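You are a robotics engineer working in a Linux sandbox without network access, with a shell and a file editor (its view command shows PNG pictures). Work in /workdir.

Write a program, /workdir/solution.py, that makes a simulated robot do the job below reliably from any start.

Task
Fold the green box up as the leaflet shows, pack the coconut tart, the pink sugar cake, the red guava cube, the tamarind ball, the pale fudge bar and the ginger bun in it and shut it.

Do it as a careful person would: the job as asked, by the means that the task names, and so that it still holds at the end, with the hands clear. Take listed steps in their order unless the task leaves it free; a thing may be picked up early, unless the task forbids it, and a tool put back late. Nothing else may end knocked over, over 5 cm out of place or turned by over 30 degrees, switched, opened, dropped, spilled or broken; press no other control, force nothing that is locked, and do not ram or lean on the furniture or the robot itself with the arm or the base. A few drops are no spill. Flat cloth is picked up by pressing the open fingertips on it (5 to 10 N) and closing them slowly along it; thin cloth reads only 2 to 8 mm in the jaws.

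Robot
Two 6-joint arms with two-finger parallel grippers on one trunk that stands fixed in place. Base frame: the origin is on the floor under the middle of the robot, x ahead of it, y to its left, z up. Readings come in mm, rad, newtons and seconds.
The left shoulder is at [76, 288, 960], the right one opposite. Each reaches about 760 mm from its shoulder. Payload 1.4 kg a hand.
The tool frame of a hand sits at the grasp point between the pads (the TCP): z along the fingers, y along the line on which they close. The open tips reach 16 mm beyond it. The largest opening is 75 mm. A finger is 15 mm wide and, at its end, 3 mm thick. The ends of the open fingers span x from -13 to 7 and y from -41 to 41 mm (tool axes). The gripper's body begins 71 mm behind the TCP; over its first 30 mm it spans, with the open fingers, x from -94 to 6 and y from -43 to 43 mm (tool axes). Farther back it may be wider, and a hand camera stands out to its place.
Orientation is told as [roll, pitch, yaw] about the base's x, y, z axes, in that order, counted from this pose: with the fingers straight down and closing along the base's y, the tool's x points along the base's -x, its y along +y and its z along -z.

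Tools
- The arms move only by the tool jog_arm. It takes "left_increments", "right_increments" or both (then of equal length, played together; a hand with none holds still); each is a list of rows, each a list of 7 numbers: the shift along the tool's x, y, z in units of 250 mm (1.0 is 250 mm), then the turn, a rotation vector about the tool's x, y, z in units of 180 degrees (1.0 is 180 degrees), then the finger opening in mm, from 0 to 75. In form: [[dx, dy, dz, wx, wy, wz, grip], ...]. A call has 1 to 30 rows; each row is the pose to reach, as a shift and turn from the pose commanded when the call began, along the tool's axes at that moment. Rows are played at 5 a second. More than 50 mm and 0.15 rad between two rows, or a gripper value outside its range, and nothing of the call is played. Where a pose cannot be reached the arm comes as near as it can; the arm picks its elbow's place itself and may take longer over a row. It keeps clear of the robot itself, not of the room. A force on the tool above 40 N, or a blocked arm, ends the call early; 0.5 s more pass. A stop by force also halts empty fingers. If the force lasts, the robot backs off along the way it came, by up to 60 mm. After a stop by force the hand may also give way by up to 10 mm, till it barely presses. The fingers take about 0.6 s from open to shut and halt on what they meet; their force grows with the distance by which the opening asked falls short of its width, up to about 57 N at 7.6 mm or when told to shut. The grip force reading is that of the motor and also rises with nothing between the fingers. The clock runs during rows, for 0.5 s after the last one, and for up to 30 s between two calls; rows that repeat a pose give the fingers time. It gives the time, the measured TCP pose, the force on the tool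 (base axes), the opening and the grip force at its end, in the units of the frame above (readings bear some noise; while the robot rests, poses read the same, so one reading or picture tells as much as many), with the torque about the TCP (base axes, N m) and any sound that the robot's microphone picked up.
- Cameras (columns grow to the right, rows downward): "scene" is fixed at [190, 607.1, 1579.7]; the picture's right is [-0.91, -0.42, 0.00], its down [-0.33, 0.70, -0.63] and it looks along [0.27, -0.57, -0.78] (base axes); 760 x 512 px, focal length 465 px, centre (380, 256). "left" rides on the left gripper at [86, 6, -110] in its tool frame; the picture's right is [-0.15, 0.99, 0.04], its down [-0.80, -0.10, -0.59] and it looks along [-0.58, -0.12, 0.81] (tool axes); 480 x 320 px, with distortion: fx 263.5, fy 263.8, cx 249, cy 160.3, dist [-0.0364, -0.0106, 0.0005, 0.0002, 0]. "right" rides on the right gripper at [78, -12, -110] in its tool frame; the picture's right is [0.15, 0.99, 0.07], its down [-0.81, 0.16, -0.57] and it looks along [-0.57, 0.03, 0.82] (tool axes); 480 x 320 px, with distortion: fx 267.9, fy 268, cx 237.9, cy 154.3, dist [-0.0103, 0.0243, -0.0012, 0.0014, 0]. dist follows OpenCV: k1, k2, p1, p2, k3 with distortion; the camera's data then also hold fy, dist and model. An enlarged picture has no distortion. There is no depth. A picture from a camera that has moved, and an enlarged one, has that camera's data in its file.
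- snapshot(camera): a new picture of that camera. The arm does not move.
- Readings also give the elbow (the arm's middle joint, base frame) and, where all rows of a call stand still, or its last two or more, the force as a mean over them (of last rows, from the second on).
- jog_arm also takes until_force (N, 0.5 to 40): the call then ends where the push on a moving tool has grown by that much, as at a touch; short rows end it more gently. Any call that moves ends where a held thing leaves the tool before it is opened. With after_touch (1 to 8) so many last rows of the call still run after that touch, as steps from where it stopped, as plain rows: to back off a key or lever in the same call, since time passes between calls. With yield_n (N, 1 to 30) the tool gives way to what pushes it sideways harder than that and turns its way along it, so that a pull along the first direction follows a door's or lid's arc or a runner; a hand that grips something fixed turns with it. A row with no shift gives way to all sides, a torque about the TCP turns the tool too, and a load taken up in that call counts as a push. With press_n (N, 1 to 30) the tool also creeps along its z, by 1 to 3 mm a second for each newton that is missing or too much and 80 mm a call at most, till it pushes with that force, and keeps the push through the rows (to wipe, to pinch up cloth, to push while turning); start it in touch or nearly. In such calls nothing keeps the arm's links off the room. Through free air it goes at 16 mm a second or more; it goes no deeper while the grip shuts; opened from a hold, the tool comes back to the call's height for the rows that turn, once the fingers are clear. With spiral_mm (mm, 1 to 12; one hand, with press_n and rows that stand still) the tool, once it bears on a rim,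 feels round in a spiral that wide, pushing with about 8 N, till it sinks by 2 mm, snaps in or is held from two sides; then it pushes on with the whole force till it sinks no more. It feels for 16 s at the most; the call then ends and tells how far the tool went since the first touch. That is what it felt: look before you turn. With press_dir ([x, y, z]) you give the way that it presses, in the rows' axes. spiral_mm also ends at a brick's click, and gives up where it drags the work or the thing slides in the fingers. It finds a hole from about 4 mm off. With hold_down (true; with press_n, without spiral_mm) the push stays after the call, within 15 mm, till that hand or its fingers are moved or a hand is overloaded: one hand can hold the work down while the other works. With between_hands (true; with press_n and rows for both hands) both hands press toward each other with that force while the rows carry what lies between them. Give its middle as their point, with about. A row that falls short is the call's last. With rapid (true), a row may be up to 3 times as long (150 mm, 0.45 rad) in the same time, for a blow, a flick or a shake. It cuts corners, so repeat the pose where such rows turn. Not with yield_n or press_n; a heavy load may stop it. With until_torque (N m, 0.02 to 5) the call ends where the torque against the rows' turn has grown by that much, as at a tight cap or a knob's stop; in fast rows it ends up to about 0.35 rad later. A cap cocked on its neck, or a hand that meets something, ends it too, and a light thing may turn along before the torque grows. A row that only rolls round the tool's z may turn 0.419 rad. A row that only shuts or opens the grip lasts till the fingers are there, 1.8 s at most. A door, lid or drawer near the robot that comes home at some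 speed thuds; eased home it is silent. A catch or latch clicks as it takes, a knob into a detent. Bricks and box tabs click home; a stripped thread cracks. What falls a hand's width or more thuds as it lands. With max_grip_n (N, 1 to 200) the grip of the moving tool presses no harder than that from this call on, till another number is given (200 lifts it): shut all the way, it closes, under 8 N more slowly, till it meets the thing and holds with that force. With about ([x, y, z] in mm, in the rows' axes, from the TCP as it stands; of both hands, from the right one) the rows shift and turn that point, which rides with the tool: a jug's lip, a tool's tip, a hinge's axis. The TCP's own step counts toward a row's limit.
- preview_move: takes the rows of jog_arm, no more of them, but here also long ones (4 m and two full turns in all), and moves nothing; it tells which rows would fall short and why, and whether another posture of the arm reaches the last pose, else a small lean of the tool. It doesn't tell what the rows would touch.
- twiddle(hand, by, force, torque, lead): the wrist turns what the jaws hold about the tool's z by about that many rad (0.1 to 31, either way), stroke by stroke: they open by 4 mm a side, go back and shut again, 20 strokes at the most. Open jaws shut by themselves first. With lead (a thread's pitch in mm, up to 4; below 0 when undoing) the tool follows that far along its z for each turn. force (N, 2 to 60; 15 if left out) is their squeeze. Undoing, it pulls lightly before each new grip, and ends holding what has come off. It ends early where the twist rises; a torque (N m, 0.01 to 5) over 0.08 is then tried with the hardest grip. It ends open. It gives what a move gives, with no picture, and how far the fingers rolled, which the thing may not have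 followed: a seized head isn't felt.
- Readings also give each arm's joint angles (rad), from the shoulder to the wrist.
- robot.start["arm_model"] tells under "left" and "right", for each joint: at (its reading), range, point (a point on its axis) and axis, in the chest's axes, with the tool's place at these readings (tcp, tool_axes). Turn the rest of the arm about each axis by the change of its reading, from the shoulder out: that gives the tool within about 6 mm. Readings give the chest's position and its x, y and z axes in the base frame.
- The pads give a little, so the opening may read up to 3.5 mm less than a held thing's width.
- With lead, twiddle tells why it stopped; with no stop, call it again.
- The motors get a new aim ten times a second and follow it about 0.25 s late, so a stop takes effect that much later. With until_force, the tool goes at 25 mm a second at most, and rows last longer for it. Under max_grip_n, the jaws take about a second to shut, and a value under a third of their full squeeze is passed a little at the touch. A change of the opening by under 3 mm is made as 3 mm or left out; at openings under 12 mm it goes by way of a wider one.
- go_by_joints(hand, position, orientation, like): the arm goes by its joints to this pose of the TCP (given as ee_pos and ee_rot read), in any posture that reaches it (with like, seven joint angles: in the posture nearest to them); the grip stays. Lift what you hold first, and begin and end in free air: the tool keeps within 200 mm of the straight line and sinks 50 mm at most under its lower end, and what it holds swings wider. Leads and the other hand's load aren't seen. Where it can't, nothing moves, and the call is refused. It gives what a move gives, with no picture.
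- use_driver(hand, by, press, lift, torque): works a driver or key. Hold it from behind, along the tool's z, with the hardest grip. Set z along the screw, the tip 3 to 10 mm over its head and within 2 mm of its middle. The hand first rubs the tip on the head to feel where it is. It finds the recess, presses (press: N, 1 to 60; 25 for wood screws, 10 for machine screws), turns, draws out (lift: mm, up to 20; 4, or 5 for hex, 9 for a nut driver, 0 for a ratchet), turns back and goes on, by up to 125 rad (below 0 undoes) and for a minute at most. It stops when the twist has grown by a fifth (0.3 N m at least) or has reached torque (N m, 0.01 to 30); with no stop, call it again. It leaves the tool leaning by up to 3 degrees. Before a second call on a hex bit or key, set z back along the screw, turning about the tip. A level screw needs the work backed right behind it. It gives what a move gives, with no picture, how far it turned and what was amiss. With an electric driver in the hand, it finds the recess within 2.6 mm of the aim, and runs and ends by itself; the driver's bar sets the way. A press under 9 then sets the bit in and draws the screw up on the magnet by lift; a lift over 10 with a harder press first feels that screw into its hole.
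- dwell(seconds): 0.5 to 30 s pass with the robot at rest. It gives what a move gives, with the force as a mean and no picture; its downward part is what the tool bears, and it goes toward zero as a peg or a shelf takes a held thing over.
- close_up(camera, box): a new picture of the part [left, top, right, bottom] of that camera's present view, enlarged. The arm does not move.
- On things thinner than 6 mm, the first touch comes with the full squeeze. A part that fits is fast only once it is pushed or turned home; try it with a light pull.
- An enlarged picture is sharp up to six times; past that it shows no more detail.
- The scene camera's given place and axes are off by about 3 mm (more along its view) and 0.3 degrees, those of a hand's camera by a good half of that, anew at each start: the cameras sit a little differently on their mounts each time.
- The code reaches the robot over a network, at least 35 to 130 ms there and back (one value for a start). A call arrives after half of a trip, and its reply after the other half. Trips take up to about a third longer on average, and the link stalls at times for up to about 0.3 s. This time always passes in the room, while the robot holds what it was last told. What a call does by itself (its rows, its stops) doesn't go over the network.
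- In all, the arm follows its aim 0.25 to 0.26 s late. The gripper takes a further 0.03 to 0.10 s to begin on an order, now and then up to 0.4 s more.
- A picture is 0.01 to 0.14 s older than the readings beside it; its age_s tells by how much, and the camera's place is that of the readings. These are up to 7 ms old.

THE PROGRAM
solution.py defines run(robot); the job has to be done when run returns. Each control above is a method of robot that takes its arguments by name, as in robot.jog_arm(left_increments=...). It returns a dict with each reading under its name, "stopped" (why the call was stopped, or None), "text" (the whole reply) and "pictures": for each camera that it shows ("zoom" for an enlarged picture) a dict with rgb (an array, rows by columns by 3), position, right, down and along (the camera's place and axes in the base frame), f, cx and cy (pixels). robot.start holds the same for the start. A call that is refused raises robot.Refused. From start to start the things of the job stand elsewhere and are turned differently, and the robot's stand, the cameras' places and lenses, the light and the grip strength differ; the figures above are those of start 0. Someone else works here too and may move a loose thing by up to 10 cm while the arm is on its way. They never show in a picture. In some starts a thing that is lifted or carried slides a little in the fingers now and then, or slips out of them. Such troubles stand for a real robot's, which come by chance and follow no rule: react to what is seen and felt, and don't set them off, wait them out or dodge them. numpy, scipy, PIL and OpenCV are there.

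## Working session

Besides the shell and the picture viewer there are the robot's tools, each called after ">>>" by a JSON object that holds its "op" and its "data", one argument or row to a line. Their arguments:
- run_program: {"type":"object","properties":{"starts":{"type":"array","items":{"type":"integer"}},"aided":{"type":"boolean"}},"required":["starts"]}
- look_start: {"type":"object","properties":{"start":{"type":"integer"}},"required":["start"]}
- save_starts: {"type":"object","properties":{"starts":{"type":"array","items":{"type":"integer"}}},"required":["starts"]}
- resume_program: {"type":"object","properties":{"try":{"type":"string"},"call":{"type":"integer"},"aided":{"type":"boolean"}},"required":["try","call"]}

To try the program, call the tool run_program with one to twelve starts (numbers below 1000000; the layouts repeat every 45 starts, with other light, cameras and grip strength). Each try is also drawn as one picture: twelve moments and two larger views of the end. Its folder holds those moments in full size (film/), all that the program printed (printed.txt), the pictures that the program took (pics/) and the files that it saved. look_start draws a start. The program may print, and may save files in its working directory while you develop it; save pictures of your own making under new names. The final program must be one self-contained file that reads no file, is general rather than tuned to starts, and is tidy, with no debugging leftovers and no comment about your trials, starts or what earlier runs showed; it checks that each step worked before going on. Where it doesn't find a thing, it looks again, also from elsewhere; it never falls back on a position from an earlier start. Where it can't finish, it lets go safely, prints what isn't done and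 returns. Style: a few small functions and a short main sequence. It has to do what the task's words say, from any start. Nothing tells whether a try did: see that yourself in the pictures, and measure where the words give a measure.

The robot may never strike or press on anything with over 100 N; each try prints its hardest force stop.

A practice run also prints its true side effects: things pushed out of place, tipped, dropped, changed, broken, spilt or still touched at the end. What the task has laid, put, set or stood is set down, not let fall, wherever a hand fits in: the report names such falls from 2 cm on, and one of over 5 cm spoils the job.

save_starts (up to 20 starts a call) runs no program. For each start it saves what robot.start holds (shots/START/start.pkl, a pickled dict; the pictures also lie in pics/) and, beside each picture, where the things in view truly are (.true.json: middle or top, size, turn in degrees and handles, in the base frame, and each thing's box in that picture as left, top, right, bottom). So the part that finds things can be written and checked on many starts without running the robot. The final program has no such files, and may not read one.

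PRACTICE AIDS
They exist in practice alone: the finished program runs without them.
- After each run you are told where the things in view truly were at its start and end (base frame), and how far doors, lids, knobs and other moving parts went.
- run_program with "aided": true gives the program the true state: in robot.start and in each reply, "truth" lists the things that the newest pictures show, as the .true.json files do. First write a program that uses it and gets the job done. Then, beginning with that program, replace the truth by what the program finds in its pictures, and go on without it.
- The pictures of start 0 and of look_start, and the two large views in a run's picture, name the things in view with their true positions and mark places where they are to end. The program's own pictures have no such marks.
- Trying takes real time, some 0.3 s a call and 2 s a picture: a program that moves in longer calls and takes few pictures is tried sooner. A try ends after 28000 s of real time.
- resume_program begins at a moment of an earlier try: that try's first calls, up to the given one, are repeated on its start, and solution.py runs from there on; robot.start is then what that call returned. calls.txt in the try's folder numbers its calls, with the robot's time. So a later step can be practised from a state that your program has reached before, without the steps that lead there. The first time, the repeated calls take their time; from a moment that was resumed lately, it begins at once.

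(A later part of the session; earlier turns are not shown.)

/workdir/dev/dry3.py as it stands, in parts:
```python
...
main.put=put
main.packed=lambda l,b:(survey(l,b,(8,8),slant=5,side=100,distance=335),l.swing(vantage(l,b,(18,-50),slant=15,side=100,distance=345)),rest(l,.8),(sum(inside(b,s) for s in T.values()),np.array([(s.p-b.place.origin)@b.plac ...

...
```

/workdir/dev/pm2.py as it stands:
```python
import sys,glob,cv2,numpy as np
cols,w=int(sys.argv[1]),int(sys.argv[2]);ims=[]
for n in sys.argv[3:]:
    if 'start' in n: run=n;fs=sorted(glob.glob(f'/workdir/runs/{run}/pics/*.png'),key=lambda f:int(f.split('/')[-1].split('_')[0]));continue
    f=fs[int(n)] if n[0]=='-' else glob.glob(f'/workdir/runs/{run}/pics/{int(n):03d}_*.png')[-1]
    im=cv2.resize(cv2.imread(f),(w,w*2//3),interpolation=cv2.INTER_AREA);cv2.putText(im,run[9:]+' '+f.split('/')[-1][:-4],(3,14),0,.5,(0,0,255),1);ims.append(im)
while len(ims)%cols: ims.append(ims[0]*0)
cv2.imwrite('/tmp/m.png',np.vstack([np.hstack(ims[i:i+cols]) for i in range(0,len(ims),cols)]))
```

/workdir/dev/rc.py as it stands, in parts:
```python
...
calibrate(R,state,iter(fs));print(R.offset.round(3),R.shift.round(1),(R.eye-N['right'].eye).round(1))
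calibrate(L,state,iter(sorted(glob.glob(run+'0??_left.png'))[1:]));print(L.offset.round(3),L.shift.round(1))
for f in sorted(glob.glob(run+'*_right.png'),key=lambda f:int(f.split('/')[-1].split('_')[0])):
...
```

>>> {"op": "run_program", "data": {
  "starts": [290,303,308,281,297,276,312,287]
}}

```text
start 290: the program ran to its end; ended at 1953 s after 965 calls; force stops 0; side effects: none; picture: runs/180_start290/film.png
truly, at the start (base frame, mm): green box middle [444.0, 229.0, 737.0], turned 17.0 degrees; coconut tart middle [675.0, -105.0, 750.0], turned -86.0 degrees; green box inside top [444.0, 231.0, 739.0], turned 17.0 degrees; pink sugar cake middle [696.0, -50.0, 752.0], turned 151.0 degrees; red guava cube middle [594.0, -126.0, 752.0], turned 165.0 degrees; tamarind ball middle [604.0, -26.0, 755.0], turned -62.0 degrees; pale fudge bar middle [540.0, -158.0, 750.0], turned 1.0 degrees; ginger bun middle [542.0, -68.0, 752.0], turned 132.0 degrees; green box left front ear middle [353.0, 91.0, 737.0], turned to 0.0 degrees (shut 90.0, open 0.0); green box left side middle [322.0, 192.0, 737.0], turned to 0.0 degrees (shut 90.0, open 0.0); green box front wall middle [475.0, 131.0, 737.0], turned to -0.0 degrees (shut 90.0, open 0.0); green box wall top middle [482.0, 107.0, 737.0], turned to -0.0 degrees (shut 90.0, open 0.0); green box left back ear middle [292.0, 290.0, 737.0], turned to 0.0 degrees (shut 90.0, open 0.0); green box inner wall middle [489.0, 83.0, 737.0], turned to 0.0 degrees (shut 90.0, open 0.0); green box back wall middle [414.0, 328.0, 737.0], turned to -0.0 degrees (shut 90.0, open 0.0); green box left lid wing middle [271.0, 390.0, 737.0], turned to 0.0 degrees (shut 90.0, open 0.0)
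truly, at the end (base frame, mm): green box middle [417.0, 206.0, 737.0], turned 67.0 degrees; coconut tart middle [435.0, 203.0, 749.0], turned 11.0 degrees; green box inside top [415.0, 206.0, 739.0], turned 67.0 degrees; pink sugar cake middle [406.0, 154.0, 751.0], turned -139.0 degrees; red guava cube middle [360.0, 169.0, 751.0], turned -62.0 degrees; tamarind ball middle [460.0, 254.0, 753.0], turned 29.0 degrees; pale fudge bar middle [382.0, 224.0, 749.0], turned 125.0 degrees; ginger bun middle [404.0, 276.0, 751.0], turned -134.0 degrees; green box right back ear middle [377.0, 312.0, 759.0], turned to 89.8 degrees (shut 90.0, open 0.0); green box back wall middle [342.0, 238.0, 759.0], turned to 90.4 degrees (shut 90.0, open 0.0); green box right lid wing middle [455.0, 301.0, 761.0], turned to 87.4 degrees (shut 90.0, open 0.0); green box right side middle [459.0, 304.0, 759.0], turned to 89.4 degrees (shut 90.0, open 0.0); green box lid middle [413.0, 208.0, 777.0], turned to 92.2 degrees (shut 90.0, open 0.0); green box left back ear middle [313.0, 161.0, 759.0], turned to 90.6 degrees (shut 90.0, open 0.0); green box wall top middle [489.0, 175.0, 781.0], turned to 80.4 degrees (shut 90.0, open 0.0); green box lid flap middle [480.0, 179.0, 757.0], turned to 96.9 degrees (shut 90.0, open 0.0)
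truly, parts that move: green box left front ear turns from 90 (shut) to 0 (open) degrees: 0 at the start, -0.6 to 148.3 on the way, 89.6 at the end; green box left side turns from 90 (shut) to 0 (open) degrees: 0 at the start, 0 to 134 on the way, 89.4 at the end; green box front wall turns from 90 (shut) to 0 (open) degrees: -0 at the start, -0.9 to 91.4 on the way, 89.4 at the end; green box wall top turns from 90 (shut) to 0 (open) degrees: -0 at the start, -0.1 to 98.7 on the way, 80.4 at the end; green box left back ear turns from 90 (shut) to 0 (open) degrees: 0 at the start, -0.6 to 149.5 on the way, 90.6 at the end; green box inner wall turns from 90 (shut) to 0 (open) degrees: 0 at the start, 0 to 110.1 on the way, 98.5 at the end; green box back wall turns from 90 (shut) to 0 (open) degrees: -0 at the start, -0.8 to 90.4 on the way, 90.4 at the end; green box left lid wing turns from 90 (shut) to 0 (open) degrees: 0 at the start, 0 to 97.6 on the way, 87.4 at the end
The box is folded, packed and shut.

start 303: the program ran to its end; ended at 1845 s after 890 calls; force stops 0; side effects: none; picture: runs/180_start303/film.png
truly, at the start (base frame, mm): green box middle [312.0, 288.0, 741.0], turned -33.0 degrees; coconut tart middle [416.0, -68.0, 754.0], turned -46.0 degrees; green box inside top [313.0, 289.0, 743.0], turned -33.0 degrees; pink sugar cake middle [391.0, 12.0, 755.0], turned 38.0 degrees; red guava cube middle [299.0, -24.0, 757.0], turned -84.0 degrees; tamarind ball middle [329.0, -73.0, 758.0], turned -94.0 degrees; pale fudge bar middle [242.0, -107.0, 755.0], turned -63.0 degrees; ginger bun middle [225.0, -34.0, 755.0], turned 129.0 degrees; baking tray middle [311.0, -63.0, 744.0], turned 107.0 degrees; green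 box front wall middle [256.0, 202.0, 741.0], turned to -0.0 degrees (shut 90.0, open 0.0); green box right side middle [420.0, 218.0, 741.0], turned to 0.0 degrees (shut 90.0, open 0.0); green box wall top middle [242.0, 181.0, 741.0], turned to -0.0 degrees (shut 90.0, open 0.0); green box right front ear middle [362.0, 130.0, 741.0], turned to 0.0 degrees (shut 90.0, open 0.0); green box inner wall middle [229.0, 160.0, 741.0], turned to 0.0 degrees (shut 90.0, open 0.0); green box back wall middle [369.0, 374.0, 741.0], turned to -0.0 degrees (shut 90.0, open 0.0); green box right back ear middle [476.0, 303.0, 741.0], turned to 0.0 degrees (shut 90.0, open 0.0)
truly, at the end (base frame, mm): green box middle [424.0, 198.0, 741.0], turned 67.0 degrees; coconut tart middle [365.0, 158.0, 753.0], turned 46.0 degrees; green box inside top [422.0, 199.0, 743.0], turned 67.0 degrees; pink sugar cake middle [465.0, 248.0, 754.0], turned 117.0 degrees; red guava cube middle [387.0, 216.0, 756.0], turned -55.0 degrees; tamarind ball middle [410.0, 267.0, 757.0], turned -27.0 degrees; pale fudge bar middle [442.0, 193.0, 754.0], turned -59.0 degrees; ginger bun middle [421.0, 138.0, 754.0], turned 176.0 degrees; green box right back ear middle [384.0, 304.0, 763.0], turned to 91.8 degrees (shut 90.0, open 0.0); green box back wall middle [348.0, 230.0, 763.0], turned to 88.8 degrees (shut 90.0, open 0.0); green box right lid wing middle [460.0, 294.0, 765.0], turned to 87.4 degrees (shut 90.0, open 0.0); green box right side middle [465.0, 297.0, 763.0], turned to 89.6 degrees (shut 90.0, open 0.0); green box lid middle [418.0, 200.0, 781.0], turned to 93.8 degrees (shut 90.0, open 0.0); green box left back ear middle [320.0, 152.0, 763.0], turned to 91.8 degrees (shut 90.0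, open 0.0); green box wall top middle [496.0, 168.0, 785.0], turned to 81.2 degrees (shut 90.0, open 0.0); green box lid flap middle [486.0, 172.0, 761.0], turned to 97.9 degrees (shut 90.0, open 0.0)
truly, parts that move: green box front wall turns from 90 (shut) to 0 (open) degrees: -0 at the start, -1 to 91.1 on the way, 89.4 at the end; green box right side turns from 90 (shut) to 0 (open) degrees: 0 at the start, 0 to 148.7 on the way, 89.6 at the end; green box wall top turns from 90 (shut) to 0 (open) degrees: -0 at the start, -0.1 to 98.7 on the way, 81.2 at the end; green box right front ear turns from 90 (shut) to 0 (open) degrees: 0 at the start, -30.6 to 150.1 on the way, 89.5 at the end; green box inner wall turns from 90 (shut) to 0 (open) degrees: 0 at the start, 0 to 106.6 on the way, 97.7 at the end; green box back wall turns from 90 (shut) to 0 (open) degrees: -0 at the start, -1 to 90.4 on the way, 88.8 at the end; green box right back ear turns from 90 (shut) to 0 (open) degrees: 0 at the start, -31.2 to 148.7 on the way, 91.8 at the end; green box left side turns from 90 (shut) to 0 (open) degrees: 0 at the start, 0 to 137.3 on the way, 89.6 at the end
The box is folded, packed and shut.

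start 308: the program ran to its end; ended at 1975 s after 1012 calls; force stops 0; side effects: none; picture: runs/180_start308/film.png
truly, at the start (base frame, mm): green box middle [487.0, -33.0, 749.0], turned 19.0 degrees; coconut tart middle [537.0, -287.0, 762.0], turned 80.0 degrees; green box inside top [487.0, -31.0, 751.0], turned 19.0 degrees; pink sugar cake middle [628.0, -408.0, 763.0], turned 151.0 degrees; red guava cube middle [576.0, -370.0, 764.0], turned 16.0 degrees; tamarind ball middle [517.0, -388.0, 766.0], turned 89.0 degrees; pale fudge bar middle [484.0, -339.0, 762.0], turned 9.0 degrees; ginger bun middle [554.0, -455.0, 764.0], turned -37.0 degrees; green box left back ear middle [333.0, 23.0, 749.0], turned to 0.0 degrees (shut 90.0, open 0.0); green box left side middle [366.0, -74.0, 749.0], turned to 0.0 degrees (shut 90.0, open 0.0); green box left lid wing middle [310.0, 123.0, 749.0], turned to 0.0 degrees (shut 90.0, open 0.0); green box left front ear middle [400.0, -174.0, 749.0], turned to 0.0 degrees (shut 90.0, open 0.0); green box back wall middle [454.0, 65.0, 749.0], turned to -0.0 degrees (shut 90.0, open 0.0); green box lid middle [423.0, 158.0, 749.0], turned to 0.0 degrees (shut 90.0, open 0.0); baking tray middle [550.0, -378.0, 752.0], turned 39.0 degrees; green box front wall middle [520.0, -131.0, 749.0], turned to -0.0 degrees (shut 90.0, open 0.0)
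truly, at the end (base frame, mm): green box middle [418.0, 201.0, 749.0], turned 67.0 degrees; coconut tart middle [379.0, 214.0, 761.0], turned -159.0 degrees; green box inside top [416.0, 202.0, 751.0], turned 67.0 degrees; pink sugar cake middle [457.0, 249.0, 762.0], turned -62.0 degrees; red guava cube middle [358.0, 162.0, 763.0], turned 119.0 degrees; tamarind ball middle [437.0, 190.0, 765.0], turned -135.0 degrees; pale fudge bar middle [397.0, 270.0, 761.0], turned 121.0 degrees; ginger bun middle [412.0, 141.0, 763.0], turned 111.0 degrees; green box right back ear middle [378.0, 307.0, 771.0], turned to 91.6 degrees (shut 90.0, open 0.0); green box back wall middle [342.0, 233.0, 771.0], turned to 88.8 degrees (shut 90.0, open 0.0); green box right lid wing middle [455.0, 297.0, 775.0], turned to 87.3 degrees (shut 90.0, open 0.0); green box right side middle [459.0, 300.0, 771.0], turned to 89.1 degrees (shut 90.0, open 0.0); green box lid middle [412.0, 204.0, 792.0], turned to 91.6 degrees (shut 90.0, open 0.0); green box left back ear middle [314.0, 155.0, 771.0], turned to 92.1 degrees (shut 90.0, open 0.0); baking tray middle [550.0, -378.0, 752.0], turned 39.0 degrees; green box wall top middle [490.0, 171.0, 793.0], turned to 77.3 degrees (shut 90.0, open 0.0)
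truly, parts that move: green box left back ear turns from 90 (shut) to 0 (open) degrees: 0 at the start, -1.2 to 148.5 on the way, 92.1 at the end; green box left side turns from 90 (shut) to 0 (open) degrees: 0 at the start, 0 to 134.5 on the way, 89.1 at the end; green box left lid wing turns from 90 (shut) to 0 (open) degrees: 0 at the start, 0 to 97.3 on the way, 87.3 at the end; green box left front ear turns from 90 (shut) to 0 (open) degrees: 0 at the start, -1 to 149.2 on the way, 89.5 at the end; green box back wall turns from 90 (shut) to 0 (open) degrees: -0 at the start, -0.9 to 90.6 on the way, 88.8 at the end; green box lid turns from 90 (shut) to 0 (open) degrees: 0 at the start, -0.3 to 91.6 on the way, 91.6 at the end; green box front wall turns from 90 (shut) to 0 (open) degrees: -0 at the start, -4.1 to 90.8 on the way, 89.5 at the end; green box wall top turns from 90 (shut) to 0 (open) degrees: -0 at the start, -0.1 to 89.9 on the way, 77.3 at the end
sides_up: the fingers missed the panel
sides_up: the fingers missed the panel
look: the box does not look as it should
The box is folded, packed and shut.

start 281: the program ran to its end; ended at 1865 s after 914 calls; force stops 1, the hardest at 40 N; side effects: none; picture: runs/180_start281/film.png
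truly, at the start (base frame, mm): green box middle [483.0, -34.0, 736.0], turned -19.0 degrees; coconut tart middle [554.0, -305.0, 749.0], turned -26.0 degrees; green box inside top [483.0, -32.0, 737.0], turned -19.0 degrees; pink sugar cake middle [610.0, -450.0, 751.0], turned 139.0 degrees; red guava cube middle [544.0, -375.0, 751.0], turned -14.0 degrees; tamarind ball middle [463.0, -406.0, 752.0], turned -29.0 degrees; pale fudge bar middle [465.0, -318.0, 750.0], turned -95.0 degrees; ginger bun middle [520.0, -487.0, 749.0], turned 160.0 degrees; green box left front ear middle [327.0, -92.0, 736.0], turned to 0.0 degrees (shut 90.0, open 0.0); green box left side middle [361.0, 8.0, 736.0], turned to 0.0 degrees (shut 90.0, open 0.0); green box left back ear middle [395.0, 105.0, 736.0], turned to 0.0 degrees (shut 90.0, open 0.0); green box front wall middle [449.0, -131.0, 736.0], turned to -0.0 degrees (shut 90.0, open 0.0); green box wall top middle [441.0, -155.0, 736.0], turned to -0.0 degrees (shut 90.0, open 0.0); green box inner wall middle [433.0, -178.0, 736.0], turned to 0.0 degrees (shut 90.0, open 0.0); green box back wall middle [516.0, 64.0, 736.0], turned to -0.0 degrees (shut 90.0, open 0.0); green box left lid wing middle [437.0, 198.0, 736.0], turned to 0.0 degrees (shut 90.0, open 0.0)
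truly, at the end (base frame, mm): green box middle [424.0, 196.0, 736.0], turned 65.0 degrees; coconut tart middle [393.0, 204.0, 748.0], turned 105.0 degrees; green box inside top [422.0, 197.0, 737.0], turned 65.0 degrees; pink sugar cake middle [418.0, 132.0, 749.0], turned -65.0 degrees; red guava cube middle [463.0, 241.0, 749.0], turned 116.0 degrees; tamarind ball middle [368.0, 154.0, 751.0], turned 109.0 degrees; pale fudge bar middle [407.0, 273.0, 749.0], turned 13.0 degrees; ginger bun middle [441.0, 184.0, 748.0], turned -50.0 degrees; green box right back ear middle [387.0, 303.0, 757.0], turned to 89.4 degrees (shut 90.0, open 0.0); green box back wall middle [349.0, 230.0, 758.0], turned to 88.1 degrees (shut 90.0, open 0.0); green box right lid wing middle [463.0, 291.0, 759.0], turned to 87.5 degrees (shut 90.0, open 0.0); green box right side middle [468.0, 293.0, 758.0], turned to 89.9 degrees (shut 90.0, open 0.0); green box lid middle [418.0, 198.0, 775.0], turned to 94.5 degrees (shut 90.0, open 0.0); green box left back ear middle [319.0, 154.0, 757.0], turned to 90.8 degrees (shut 90.0, open 0.0); baking tray middle [529.0, -403.0, 739.0], turned 21.0 degrees; green box wall top middle [495.0, 163.0, 780.0], turned to 79.6 degrees (shut 90.0, open 0.0)
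truly, parts that move: green box left front ear turns from 90 (shut) to 0 (open) degrees: 0 at the start, -5.2 to 149.7 on the way, 89.5 at the end; green box left side turns from 90 (shut) to 0 (open) degrees: 0 at the start, 0 to 138 on the way, 89.6 at the end; green box left back ear turns from 90 (shut) to 0 (open) degrees: 0 at the start, -5.4 to 147.8 on the way, 90.8 at the end; green box front wall turns from 90 (shut) to 0 (open) degrees: -0 at the start, -4.1 to 91.3 on the way, 89.4 at the end; green box wall top turns from 90 (shut) to 0 (open) degrees: -0 at the start, -0.1 to 98.7 on the way, 79.6 at the end; green box inner wall turns from 90 (shut) to 0 (open) degrees: 0 at the start, 0 to 110.5 on the way, 99.3 at the end; green box back wall turns from 90 (shut) to 0 (open) degrees: -0 at the start, -0.9 to 90.1 on the way, 88.1 at the end; green box left lid wing turns from 90 (shut) to 0 (open) degrees: 0 at the start, 0 to 99.1 on the way, 87.4 at the end
The box is folded, packed and shut.

start 297: the program ran to its end; ended at 1769 s after 864 calls; force stops 0; side effects: none; picture: runs/180_start297/film.png
truly, at the start (base frame, mm): green box middle [456.0, 75.0, 737.0], turned -29.0 degrees; coconut tart middle [515.0, -246.0, 750.0], turned 124.0 degrees; green box inside top [457.0, 76.0, 739.0], turned -29.0 degrees; pink sugar cake middle [527.0, -412.0, 752.0], turned 109.0 degrees; red guava cube middle [513.0, -318.0, 753.0], turned -102.0 degrees; tamarind ball middle [453.0, -316.0, 753.0], turned -151.0 degrees; pale fudge bar middle [437.0, -249.0, 750.0], turned -109.0 degrees; ginger bun middle [426.0, -389.0, 752.0], turned -50.0 degrees; green box left front ear middle [294.0, 44.0, 737.0], turned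 to 0.0 degrees (shut 90.0, open 0.0); green box left side middle [344.0, 136.0, 737.0], turned to 0.0 degrees (shut 90.0, open 0.0); green box wall top middle [395.0, -38.0, 737.0], turned to -0.0 degrees (shut 90.0, open 0.0); green box front wall middle [407.0, -16.0, 737.0], turned to -0.0 degrees (shut 90.0, open 0.0); green box inner wall middle [383.0, -59.0, 737.0], turned to 0.0 degrees (shut 90.0, open 0.0); green box left back ear middle [393.0, 226.0, 737.0], turned to 0.0 degrees (shut 90.0, open 0.0); green box back wall middle [506.0, 165.0, 737.0], turned to -0.0 degrees (shut 90.0, open 0.0); green box right front ear middle [518.0, -79.0, 737.0], turned to 0.0 degrees (shut 90.0, open 0.0)
truly, at the end (base frame, mm): green box middle [416.0, 202.0, 737.0], turned 67.0 degrees; coconut tart middle [455.0, 249.0, 749.0], turned -126.0 degrees; green box inside top [415.0, 203.0, 739.0], turned 67.0 degrees; pink sugar cake middle [405.0, 141.0, 751.0], turned -145.0 degrees; red guava cube middle [436.0, 199.0, 752.0], turned 37.0 degrees; tamarind ball middle [353.0, 165.0, 752.0], turned -33.0 degrees; pale fudge bar middle [376.0, 217.0, 749.0], turned -56.0 degrees; ginger bun middle [399.0, 272.0, 751.0], turned 83.0 degrees; green box right back ear middle [376.0, 309.0, 759.0], turned to 89.4 degrees (shut 90.0, open 0.0); green box back wall middle [340.0, 235.0, 759.0], turned to 88.1 degrees (shut 90.0, open 0.0); green box right lid wing middle [452.0, 299.0, 761.0], turned to 87.5 degrees (shut 90.0, open 0.0); green box right side middle [458.0, 301.0, 759.0], turned to 89.9 degrees (shut 90.0, open 0.0); green box lid middle [410.0, 205.0, 777.0], turned to 94.4 degrees (shut 90.0, open 0.0); baking tray middle [487.0, -329.0, 740.0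], turned -9.0 degrees; green box left back ear middle [312.0, 157.0, 759.0], turned to 90.8 degrees (shut 90.0, open 0.0); green box wall top middle [488.0, 172.0, 781.0], turned to 79.8 degrees (shut 90.0, open 0.0)
truly, parts that move: green box left front ear turns from 90 (shut) to 0 (open) degrees: 0 at the start, -3 to 149.6 on the way, 89.5 at the end; green box left side turns from 90 (shut) to 0 (open) degrees: 0 at the start, 0 to 136.5 on the way, 89.6 at the end; green box wall top turns from 90 (shut) to 0 (open) degrees: -0 at the start, -0.1 to 98.9 on the way, 79.8 at the end; green box front wall turns from 90 (shut) to 0 (open) degrees: -0 at the start, -4 to 91.1 on the way, 89.4 at the end; green box inner wall turns from 90 (shut) to 0 (open) degrees: 0 at the start, 0 to 106.3 on the way, 99.1 at the end; green box left back ear turns from 90 (shut) to 0 (open) degrees: 0 at the start, -3.2 to 148.2 on the way, 90.8 at the end; green box back wall turns from 90 (shut) to 0 (open) degrees: -0 at the start, -0.9 to 90.1 on the way, 88.1 at the end; green box right front ear turns from 90 (shut) to 0 (open) degrees: 0 at the start, -24.1 to 146 on the way, 89.6 at the end
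The box is folded, packed and shut.

start 276: the program ran to its end; ended at 1763 s after 879 calls; force stops 0; side effects: none; picture: runs/180_start276/film.png
truly, at the start (base frame, mm): green box middle [412.0, 267.0, 751.0], turned 8.0 degrees; coconut tart middle [538.0, -245.0, 764.0], turned 42.0 degrees; green box inside top [412.0, 269.0, 752.0], turned 8.0 degrees; pink sugar cake middle [383.0, -142.0, 766.0], turned 143.0 degrees; red guava cube middle [463.0, -160.0, 766.0], turned -142.0 degrees; tamarind ball middle [503.0, -103.0, 768.0], turned -10.0 degrees; pale fudge bar middle [570.0, -125.0, 764.0], turned 159.0 degrees; ginger bun middle [419.0, -90.0, 766.0], turned 97.0 degrees; green box left front ear middle [300.0, 146.0, 751.0], turned to 0.0 degrees (shut 90.0, open 0.0); green box left side middle [285.0, 250.0, 751.0], turned to 0.0 degrees (shut 90.0, open 0.0); green box front wall middle [426.0, 165.0, 751.0], turned to -0.0 degrees (shut 90.0, open 0.0); green box wall top middle [430.0, 140.0, 751.0], turned to -0.0 degrees (shut 90.0, open 0.0); green box inner wall middle [433.0, 116.0, 751.0], turned to 0.0 degrees (shut 90.0, open 0.0); green box left back ear middle [272.0, 352.0, 751.0], turned to 0.0 degrees (shut 90.0, open 0.0); green box back wall middle [399.0, 370.0, 751.0], turned to -0.0 degrees (shut 90.0, open 0.0); green box right front ear middle [553.0, 180.0, 751.0], turned to 0.0 degrees (shut 90.0, open 0.0)
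truly, at the end (base frame, mm): green box middle [407.0, 206.0, 751.0], turned 63.0 degrees; coconut tart middle [350.0, 166.0, 762.0], turned 155.0 degrees; green box inside top [405.0, 207.0, 752.0], turned 63.0 degrees; pink sugar cake middle [392.0, 277.0, 764.0], turned -152.0 degrees; red guava cube middle [425.0, 198.0, 765.0], turned -61.0 degrees; tamarind ball middle [455.0, 246.0, 767.0], turned 78.0 degrees; pale fudge bar middle [398.0, 150.0, 763.0], turned -56.0 degrees; ginger bun middle [374.0, 224.0, 764.0], turned -167.0 degrees; green box back wall middle [333.0, 243.0, 773.0], turned to 87.6 degrees (shut 90.0, open 0.0); green box right lid wing middle [449.0, 300.0, 774.0], turned to 87.5 degrees (shut 90.0, open 0.0); green box right side middle [455.0, 301.0, 773.0], turned to 90.0 degrees (shut 90.0, open 0.0); green box lid middle [401.0, 209.0, 791.0], turned to 94.9 degrees (shut 90.0, open 0.0); green box left back ear middle [300.0, 168.0, 773.0], turned to 90.3 degrees (shut 90.0, open 0.0); green box wall top middle [477.0, 171.0, 795.0], turned to 80.5 degrees (shut 90.0, open 0.0); green box lid flap middle [466.0, 176.0, 770.0], turned to 97.3 degrees (shut 90.0, open 0.0); green box inner wall middle [474.0, 173.0, 774.0], turned to 98.4 degrees (shut 90.0, open 0.0)
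truly, parts that move: green box left front ear turns from 90 (shut) to 0 (open) degrees: 0 at the start, -0.5 to 148.8 on the way, 89.5 at the end; green box left side turns from 90 (shut) to 0 (open) degrees: 0 at the start, 0 to 134 on the way, 89.6 at the end; green box front wall turns from 90 (shut) to 0 (open) degrees: -0 at the start, -1.9 to 91 on the way, 89.4 at the end; green box wall top turns from 90 (shut) to 0 (open) degrees: -0 at the start, -0.1 to 99.2 on the way, 80.5 at the end; green box inner wall turns from 90 (shut) to 0 (open) degrees: 0 at the start, 0 to 109.4 on the way, 98.4 at the end; green box left back ear turns from 90 (shut) to 0 (open) degrees: 0 at the start, -0.6 to 148.9 on the way, 90.3 at the end; green box back wall turns from 90 (shut) to 0 (open) degrees: -0 at the start, -0.3 to 87.6 on the way, 87.6 at the end; green box right front ear turns from 90 (shut) to 0 (open) degrees: 0 at the start, -44.7 to 150 on the way, 89.6 at the end
The box is folded, packed and shut.

start 312: the program ran to its end; ended at 1893 s after 898 calls; force stops 1, the hardest at 44 N; side effects: none; picture: runs/180_start312/film.png
truly, at the start (base frame, mm): green box middle [352.0, 337.0, 741.0], turned -9.0 degrees; coconut tart middle [558.0, -87.0, 754.0], turned -101.0 degrees; green box inside top [352.0, 339.0, 743.0], turned -9.0 degrees; pink sugar cake middle [496.0, -23.0, 755.0], turned 177.0 degrees; red guava cube middle [509.0, -134.0, 756.0], turned -61.0 degrees; tamarind ball middle [472.0, -78.0, 758.0], turned 22.0 degrees; pale fudge bar middle [484.0, -204.0, 754.0], turned 165.0 degrees; ginger bun middle [408.0, -153.0, 755.0], turned -8.0 degrees; green box inner wall middle [328.0, 186.0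, 741.0], turned to 0.0 degrees (shut 90.0, open 0.0); green box wall top middle [332.0, 210.0, 741.0], turned to -0.0 degrees (shut 90.0, open 0.0); green box front wall middle [336.0, 235.0, 741.0], turned to -0.0 degrees (shut 90.0, open 0.0); green box left front ear middle [209.0, 253.0, 741.0], turned to 0.0 degrees (shut 90.0, open 0.0); green box right front ear middle [462.0, 213.0, 741.0], turned to 0.0 degrees (shut 90.0, open 0.0); green box left side middle [225.0, 357.0, 741.0], turned to 0.0 degrees (shut 90.0, open 0.0); green box right side middle [479.0, 317.0, 741.0], turned to 0.0 degrees (shut 90.0, open 0.0); green box back wall middle [368.0, 439.0, 741.0], turned to -0.0 degrees (shut 90.0, open 0.0)
truly, at the end (base frame, mm): green box middle [420.0, 205.0, 741.0], turned 64.0 degrees; coconut tart middle [409.0, 152.0, 753.0], turned -13.0 degrees; green box inside top [419.0, 205.0, 743.0], turned 64.0 degrees; pink sugar cake middle [437.0, 198.0, 754.0], turned -60.0 degrees; red guava cube middle [456.0, 259.0, 755.0], turned 25.0 degrees; tamarind ball middle [356.0, 171.0, 757.0], turned 108.0 degrees; pale fudge bar middle [379.0, 228.0, 753.0], turned -57.0 degrees; ginger bun middle [407.0, 275.0, 755.0], turned 119.0 degrees; green box right back ear middle [386.0, 313.0, 763.0], turned to 90.9 degrees (shut 90.0, open 0.0); green box back wall middle [346.0, 240.0, 763.0], turned to 88.3 degrees (shut 90.0, open 0.0); green box right lid wing middle [461.0, 299.0, 764.0], turned to 87.4 degrees (shut 90.0, open 0.0); green box right side middle [467.0, 301.0, 763.0], turned to 89.6 degrees (shut 90.0, open 0.0); green box lid middle [415.0, 207.0, 781.0], turned to 94.3 degrees (shut 90.0, open 0.0); green box left back ear middle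 [315.0, 164.0, 763.0], turned to 91.2 degrees (shut 90.0, open 0.0); green box wall top middle [491.0, 171.0, 785.0], turned to 80.2 degrees (shut 90.0, open 0.0); green box lid flap middle [481.0, 176.0, 760.0], turned to 96.4 degrees (shut 90.0, open 0.0)
truly, parts that move: green box inner wall turns from 90 (shut) to 0 (open) degrees: 0 at the start, 0 to 111 on the way, 98.7 at the end; green box wall top turns from 90 (shut) to 0 (open) degrees: -0 at the start, -0.1 to 98.8 on the way, 80.2 at the end; green box front wall turns from 90 (shut) to 0 (open) degrees: -0 at the start, -1.2 to 91 on the way, 89.4 at the end; green box left front ear turns from 90 (shut) to 0 (open) degrees: 0 at the start, -2.7 to 148.5 on the way, 89.5 at the end; green box right front ear turns from 90 (shut) to 0 (open) degrees: 0 at the start, -25.2 to 150 on the way, 89.5 at the end; green box left side turns from 90 (shut) to 0 (open) degrees: 0 at the start, 0 to 136.3 on the way, 89.6 at the end; green box right side turns from 90 (shut) to 0 (open) degrees: 0 at the start, 0 to 146.7 on the way, 89.6 at the end; green box back wall turns from 90 (shut) to 0 (open) degrees: -0 at the start, -0.5 to 88.8 on the way, 88.3 at the end
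The box is folded, packed and shut.

start 287: the program ran to its end; ended at 2085 s after 1037 calls; force stops 0; side effects: none; picture: runs/180_start287/film.png
truly, at the start (base frame, mm): green box middle [489.0, 269.0, 745.0], turned -6.0 degrees; coconut tart middle [507.0, -222.0, 757.0], turned 52.0 degrees; green box inside top [490.0, 271.0, 746.0], turned -6.0 degrees; pink sugar cake middle [489.0, -163.0, 759.0], turned -96.0 degrees; red guava cube middle [572.0, -146.0, 759.0], turned -112.0 degrees; tamarind ball middle [473.0, -111.0, 761.0], turned 142.0 degrees; pale fudge bar middle [580.0, -196.0, 757.0], turned -8.0 degrees; ginger bun middle [516.0, -76.0, 759.0], turned -115.0 degrees; green box left front ear middle [352.0, 177.0, 745.0], turned to 0.0 degrees (shut 90.0, open 0.0); green box left side middle [362.0, 282.0, 745.0], turned to 0.0 degrees (shut 90.0, open 0.0); green box inner wall middle [474.0, 117.0, 745.0], turned to 0.0 degrees (shut 90.0, open 0.0); green box wall top middle [477.0, 142.0, 745.0], turned to -0.0 degrees (shut 90.0, open 0.0); green box front wall middle [479.0, 166.0, 745.0], turned to -0.0 degrees (shut 90.0, open 0.0); green box left back ear middle [372.0, 384.0, 745.0], turned to 0.0 degrees (shut 90.0, open 0.0); green box right front ear middle [606.0, 152.0, 745.0], turned to 0.0 degrees (shut 90.0, open 0.0); green box back wall middle [500.0, 372.0, 745.0], turned to -0.0 degrees (shut 90.0, open 0.0)
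truly, at the end (base frame, mm): green box middle [419.0, 202.0, 745.0], turned 62.0 degrees; coconut tart middle [465.0, 242.0, 756.0], turned 127.0 degrees; green box inside top [417.0, 203.0, 746.0], turned 62.0 degrees; pink sugar cake middle [409.0, 274.0, 759.0], turned -65.0 degrees; red guava cube middle [411.0, 137.0, 758.0], turned 21.0 degrees; tamarind ball middle [385.0, 221.0, 760.0], turned -125.0 degrees; pale fudge bar middle [439.0, 190.0, 756.0], turned 117.0 degrees; ginger bun middle [358.0, 169.0, 758.0], turned -14.0 degrees; green box right back ear middle [389.0, 312.0, 766.0], turned to 89.7 degrees (shut 90.0, open 0.0); green box back wall middle [347.0, 241.0, 766.0], turned to 90.3 degrees (shut 90.0, open 0.0); green box right lid wing middle [465.0, 294.0, 768.0], turned to 87.5 degrees (shut 90.0, open 0.0); green box right side middle [469.0, 296.0, 766.0], turned to 89.9 degrees (shut 90.0, open 0.0); green box lid middle [415.0, 205.0, 784.0], turned to 92.3 degrees (shut 90.0, open 0.0); green box left back ear middle [311.0, 167.0, 766.0], turned to 89.7 degrees (shut 90.0, open 0.0); green box wall top middle [488.0, 165.0, 788.0], turned to 80.7 degrees (shut 90.0, open 0.0); green box left lid wing middle [367.0, 113.0, 768.0], turned to 87.4 degrees (shut 90.0, open 0.0)
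truly, parts that move: green box left front ear turns from 90 (shut) to 0 (open) degrees: 0 at the start, -1.1 to 149.5 on the way, 89.5 at the end; green box left side turns from 90 (shut) to 0 (open) degrees: 0 at the start, 0 to 131.7 on the way, 89.3 at the end; green box inner wall turns from 90 (shut) to 0 (open) degrees: 0 at the start, 0 to 106.4 on the way, 98.3 at the end; green box wall top turns from 90 (shut) to 0 (open) degrees: -0 at the start, -0.1 to 98.8 on the way, 80.7 at the end; green box front wall turns from 90 (shut) to 0 (open) degrees: -0 at the start, -4.2 to 91.1 on the way, 89.4 at the end; green box left back ear turns from 90 (shut) to 0 (open) degrees: 0 at the start, -1.2 to 148.8 on the way, 89.7 at the end; green box right front ear turns from 90 (shut) to 0 (open) degrees: 0 at the start, -27.8 to 144 on the way, 89.6 at the end; green box back wall turns from 90 (shut) to 0 (open) degrees: -0 at the start, -0.2 to 90.3 on the way, 90.3 at the end
The box is folded, packed and shut.
```

```bash
cd /workdir; sed -i 's/reshape(-1,3)))\[2\]/reshape(-1,3)))[3]/' dev/dry3.py; sed -n '/^def lock_tabs/,/^def back_wall_up/p' solution.py; ls runs/180_start308/pics/*left.png | sed 's/.*\///;s/_left.png//' | sort -n | tail -52 | tr '\n' ' '
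```

```text
def lock_tabs(right, box):
    """Draw the box near enough to hold its front wall upright, and work the tabs into their slots."""
    box.place = box.place.moved(385, LID_Y)
    way = functools.partial(astride, box.place)
    z = right.pose()[0][2] - box.place.origin[2] + 2
    right.go(way(-4, z, -3, 0, 0), speed=50, wait=1)
    for squeeze, force in (20, 22), (28, 28), (36, 33), (24, 28):
        if right.clicks < 2:
            right.go(way(-4, 16, 0, 0, 0), speed=40, wait=0.4)
            right.go(way(-10, 14, 0, 13, 0), speed=60, wait=0.4, max_grip_n=200)
            right.settle(way(-10, 27, 0, 13, 0), 3)
            right.go(way(-4, 27, 0, 0, 0), speed=999, wait=0.8)
            right.go(way(-4, 27, 0, 0, force), speed=25, wait=1.6, max_grip_n=squeeze)
    right.go(way(-4, 16, 0, 0, 0), speed=40, wait=0.4)
    right.go(way(-10, 16, 0, 12, 0), speed=999)
    right.go(way(-46, 22, 0, 72, 0), speed=30, max_grip_n=200)
    release(right, 72)


def front_wall_over(left, right, box):
    if box["front"] < 80:
        bring(left, box, box.place.moved(388, ROLL_Y), tolerance=14)
        walls = (Crease(box.place, "near side", 42, slant).pinch for slant in range(-30, -15, 2))
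        wall, straight = most(left, lambda wall: drawn_back(wall(box["near side"], 20), 40), walls), box["inner"] < 35
        pinch(left, wall(box["near side"], 20), 40)
        left.go(wall(91, 20), wall(91, 20)._replace(force=-15 * Z), speed=30)
        roll_over(right, box)
        left.go(wall(89, 20), speed=30)
        release(left)  # a side that is held keeps the top from folding fully
        if straight:
            roll_down(right, box)
        clasp(right, box, 12 * straight)
    else:
        rest(left, 0.6)
        pinch(right, astride(box.place, -4, 20, 0, 0, 0), 45, thickness=(6, 14))
    box.seen = box.state.copy()
    box["front"], box["top"], box["inner"], box["near side"], box["far side"] = LOCKED
    lock_tabs(right, box)
    stand_by(right, box)
    view = survey(left, box, (0, -60), *FRONT, *SIDES)
    if box["front"] < 80 or not right.clicks:
        raise Trouble("the tabs do not hold")
    box["front"], box["top"], box["inner"], box["near side"], box["far side"] = LOCKED
    worked(box.robot, box.look, view)


def prop(place, angle, back=0):
    """The right hand's fingers under the tipped base."""
    y, z = 125 * polar(angle)
    return Way(place.at(-25, 81.5 - y - back, z - 4), lean(place.yaw + 75, 68), 0)


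def back_wall_up(left, right, box):
277 284 286 296 306 328 338 340 352 364 374 385 403 414 447 478 506 571 585 587 598 609 619 636 638 648 658 667 688 691 701 710 719 737 746 760 763 765 793 795 827 829 859 861 892 894 932 934 978 980 994 1010 
```

View /workdir/runs/180_start308/film.png

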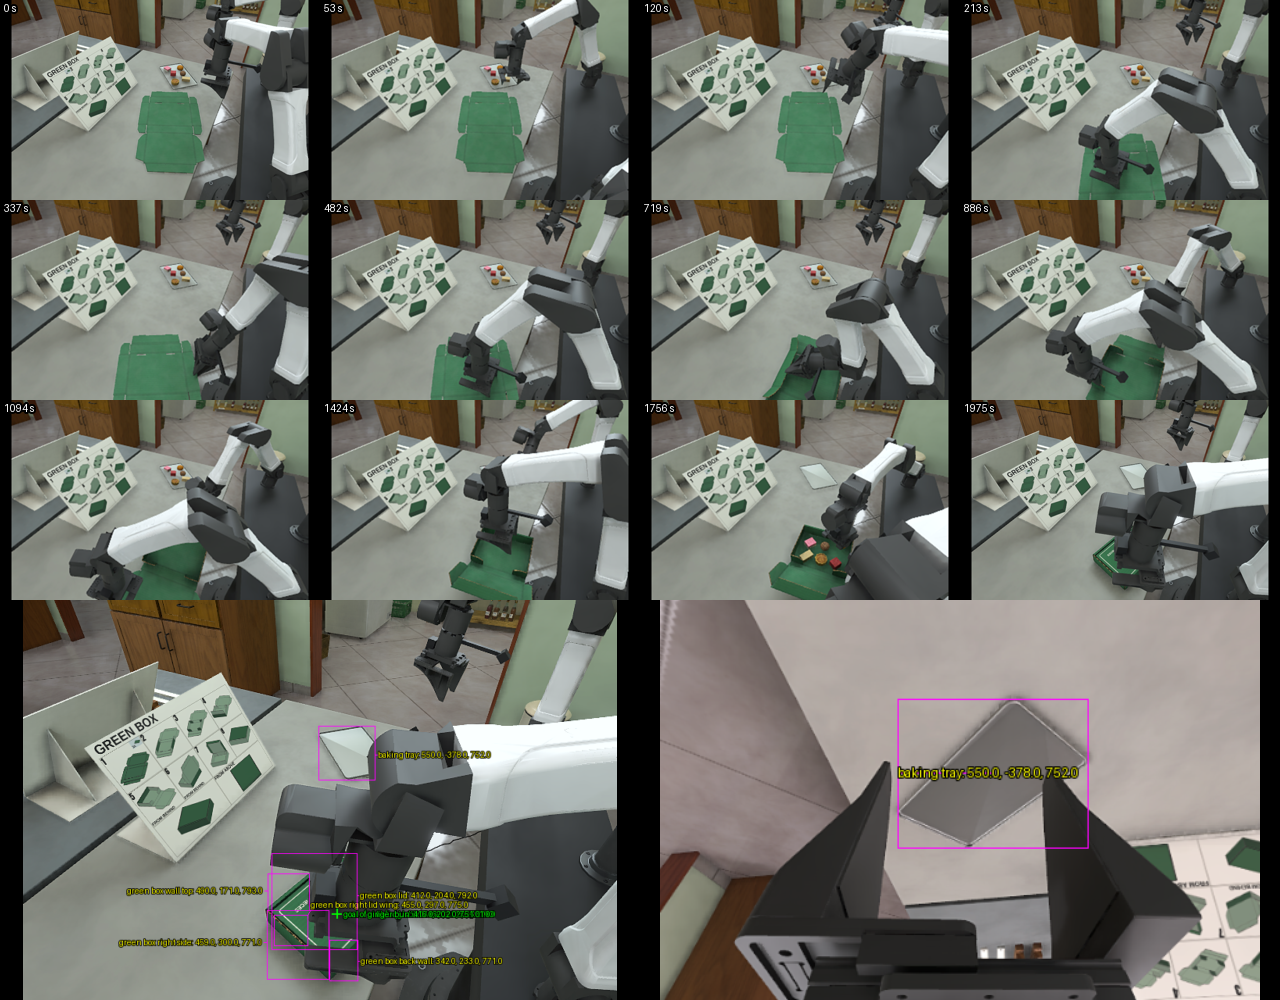

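```bash
cd /workdir/dev && python pm2.py 3 480 180_start308 571 980 -3 -2 -1 180_start290 -1
```

```text
(no output)
```

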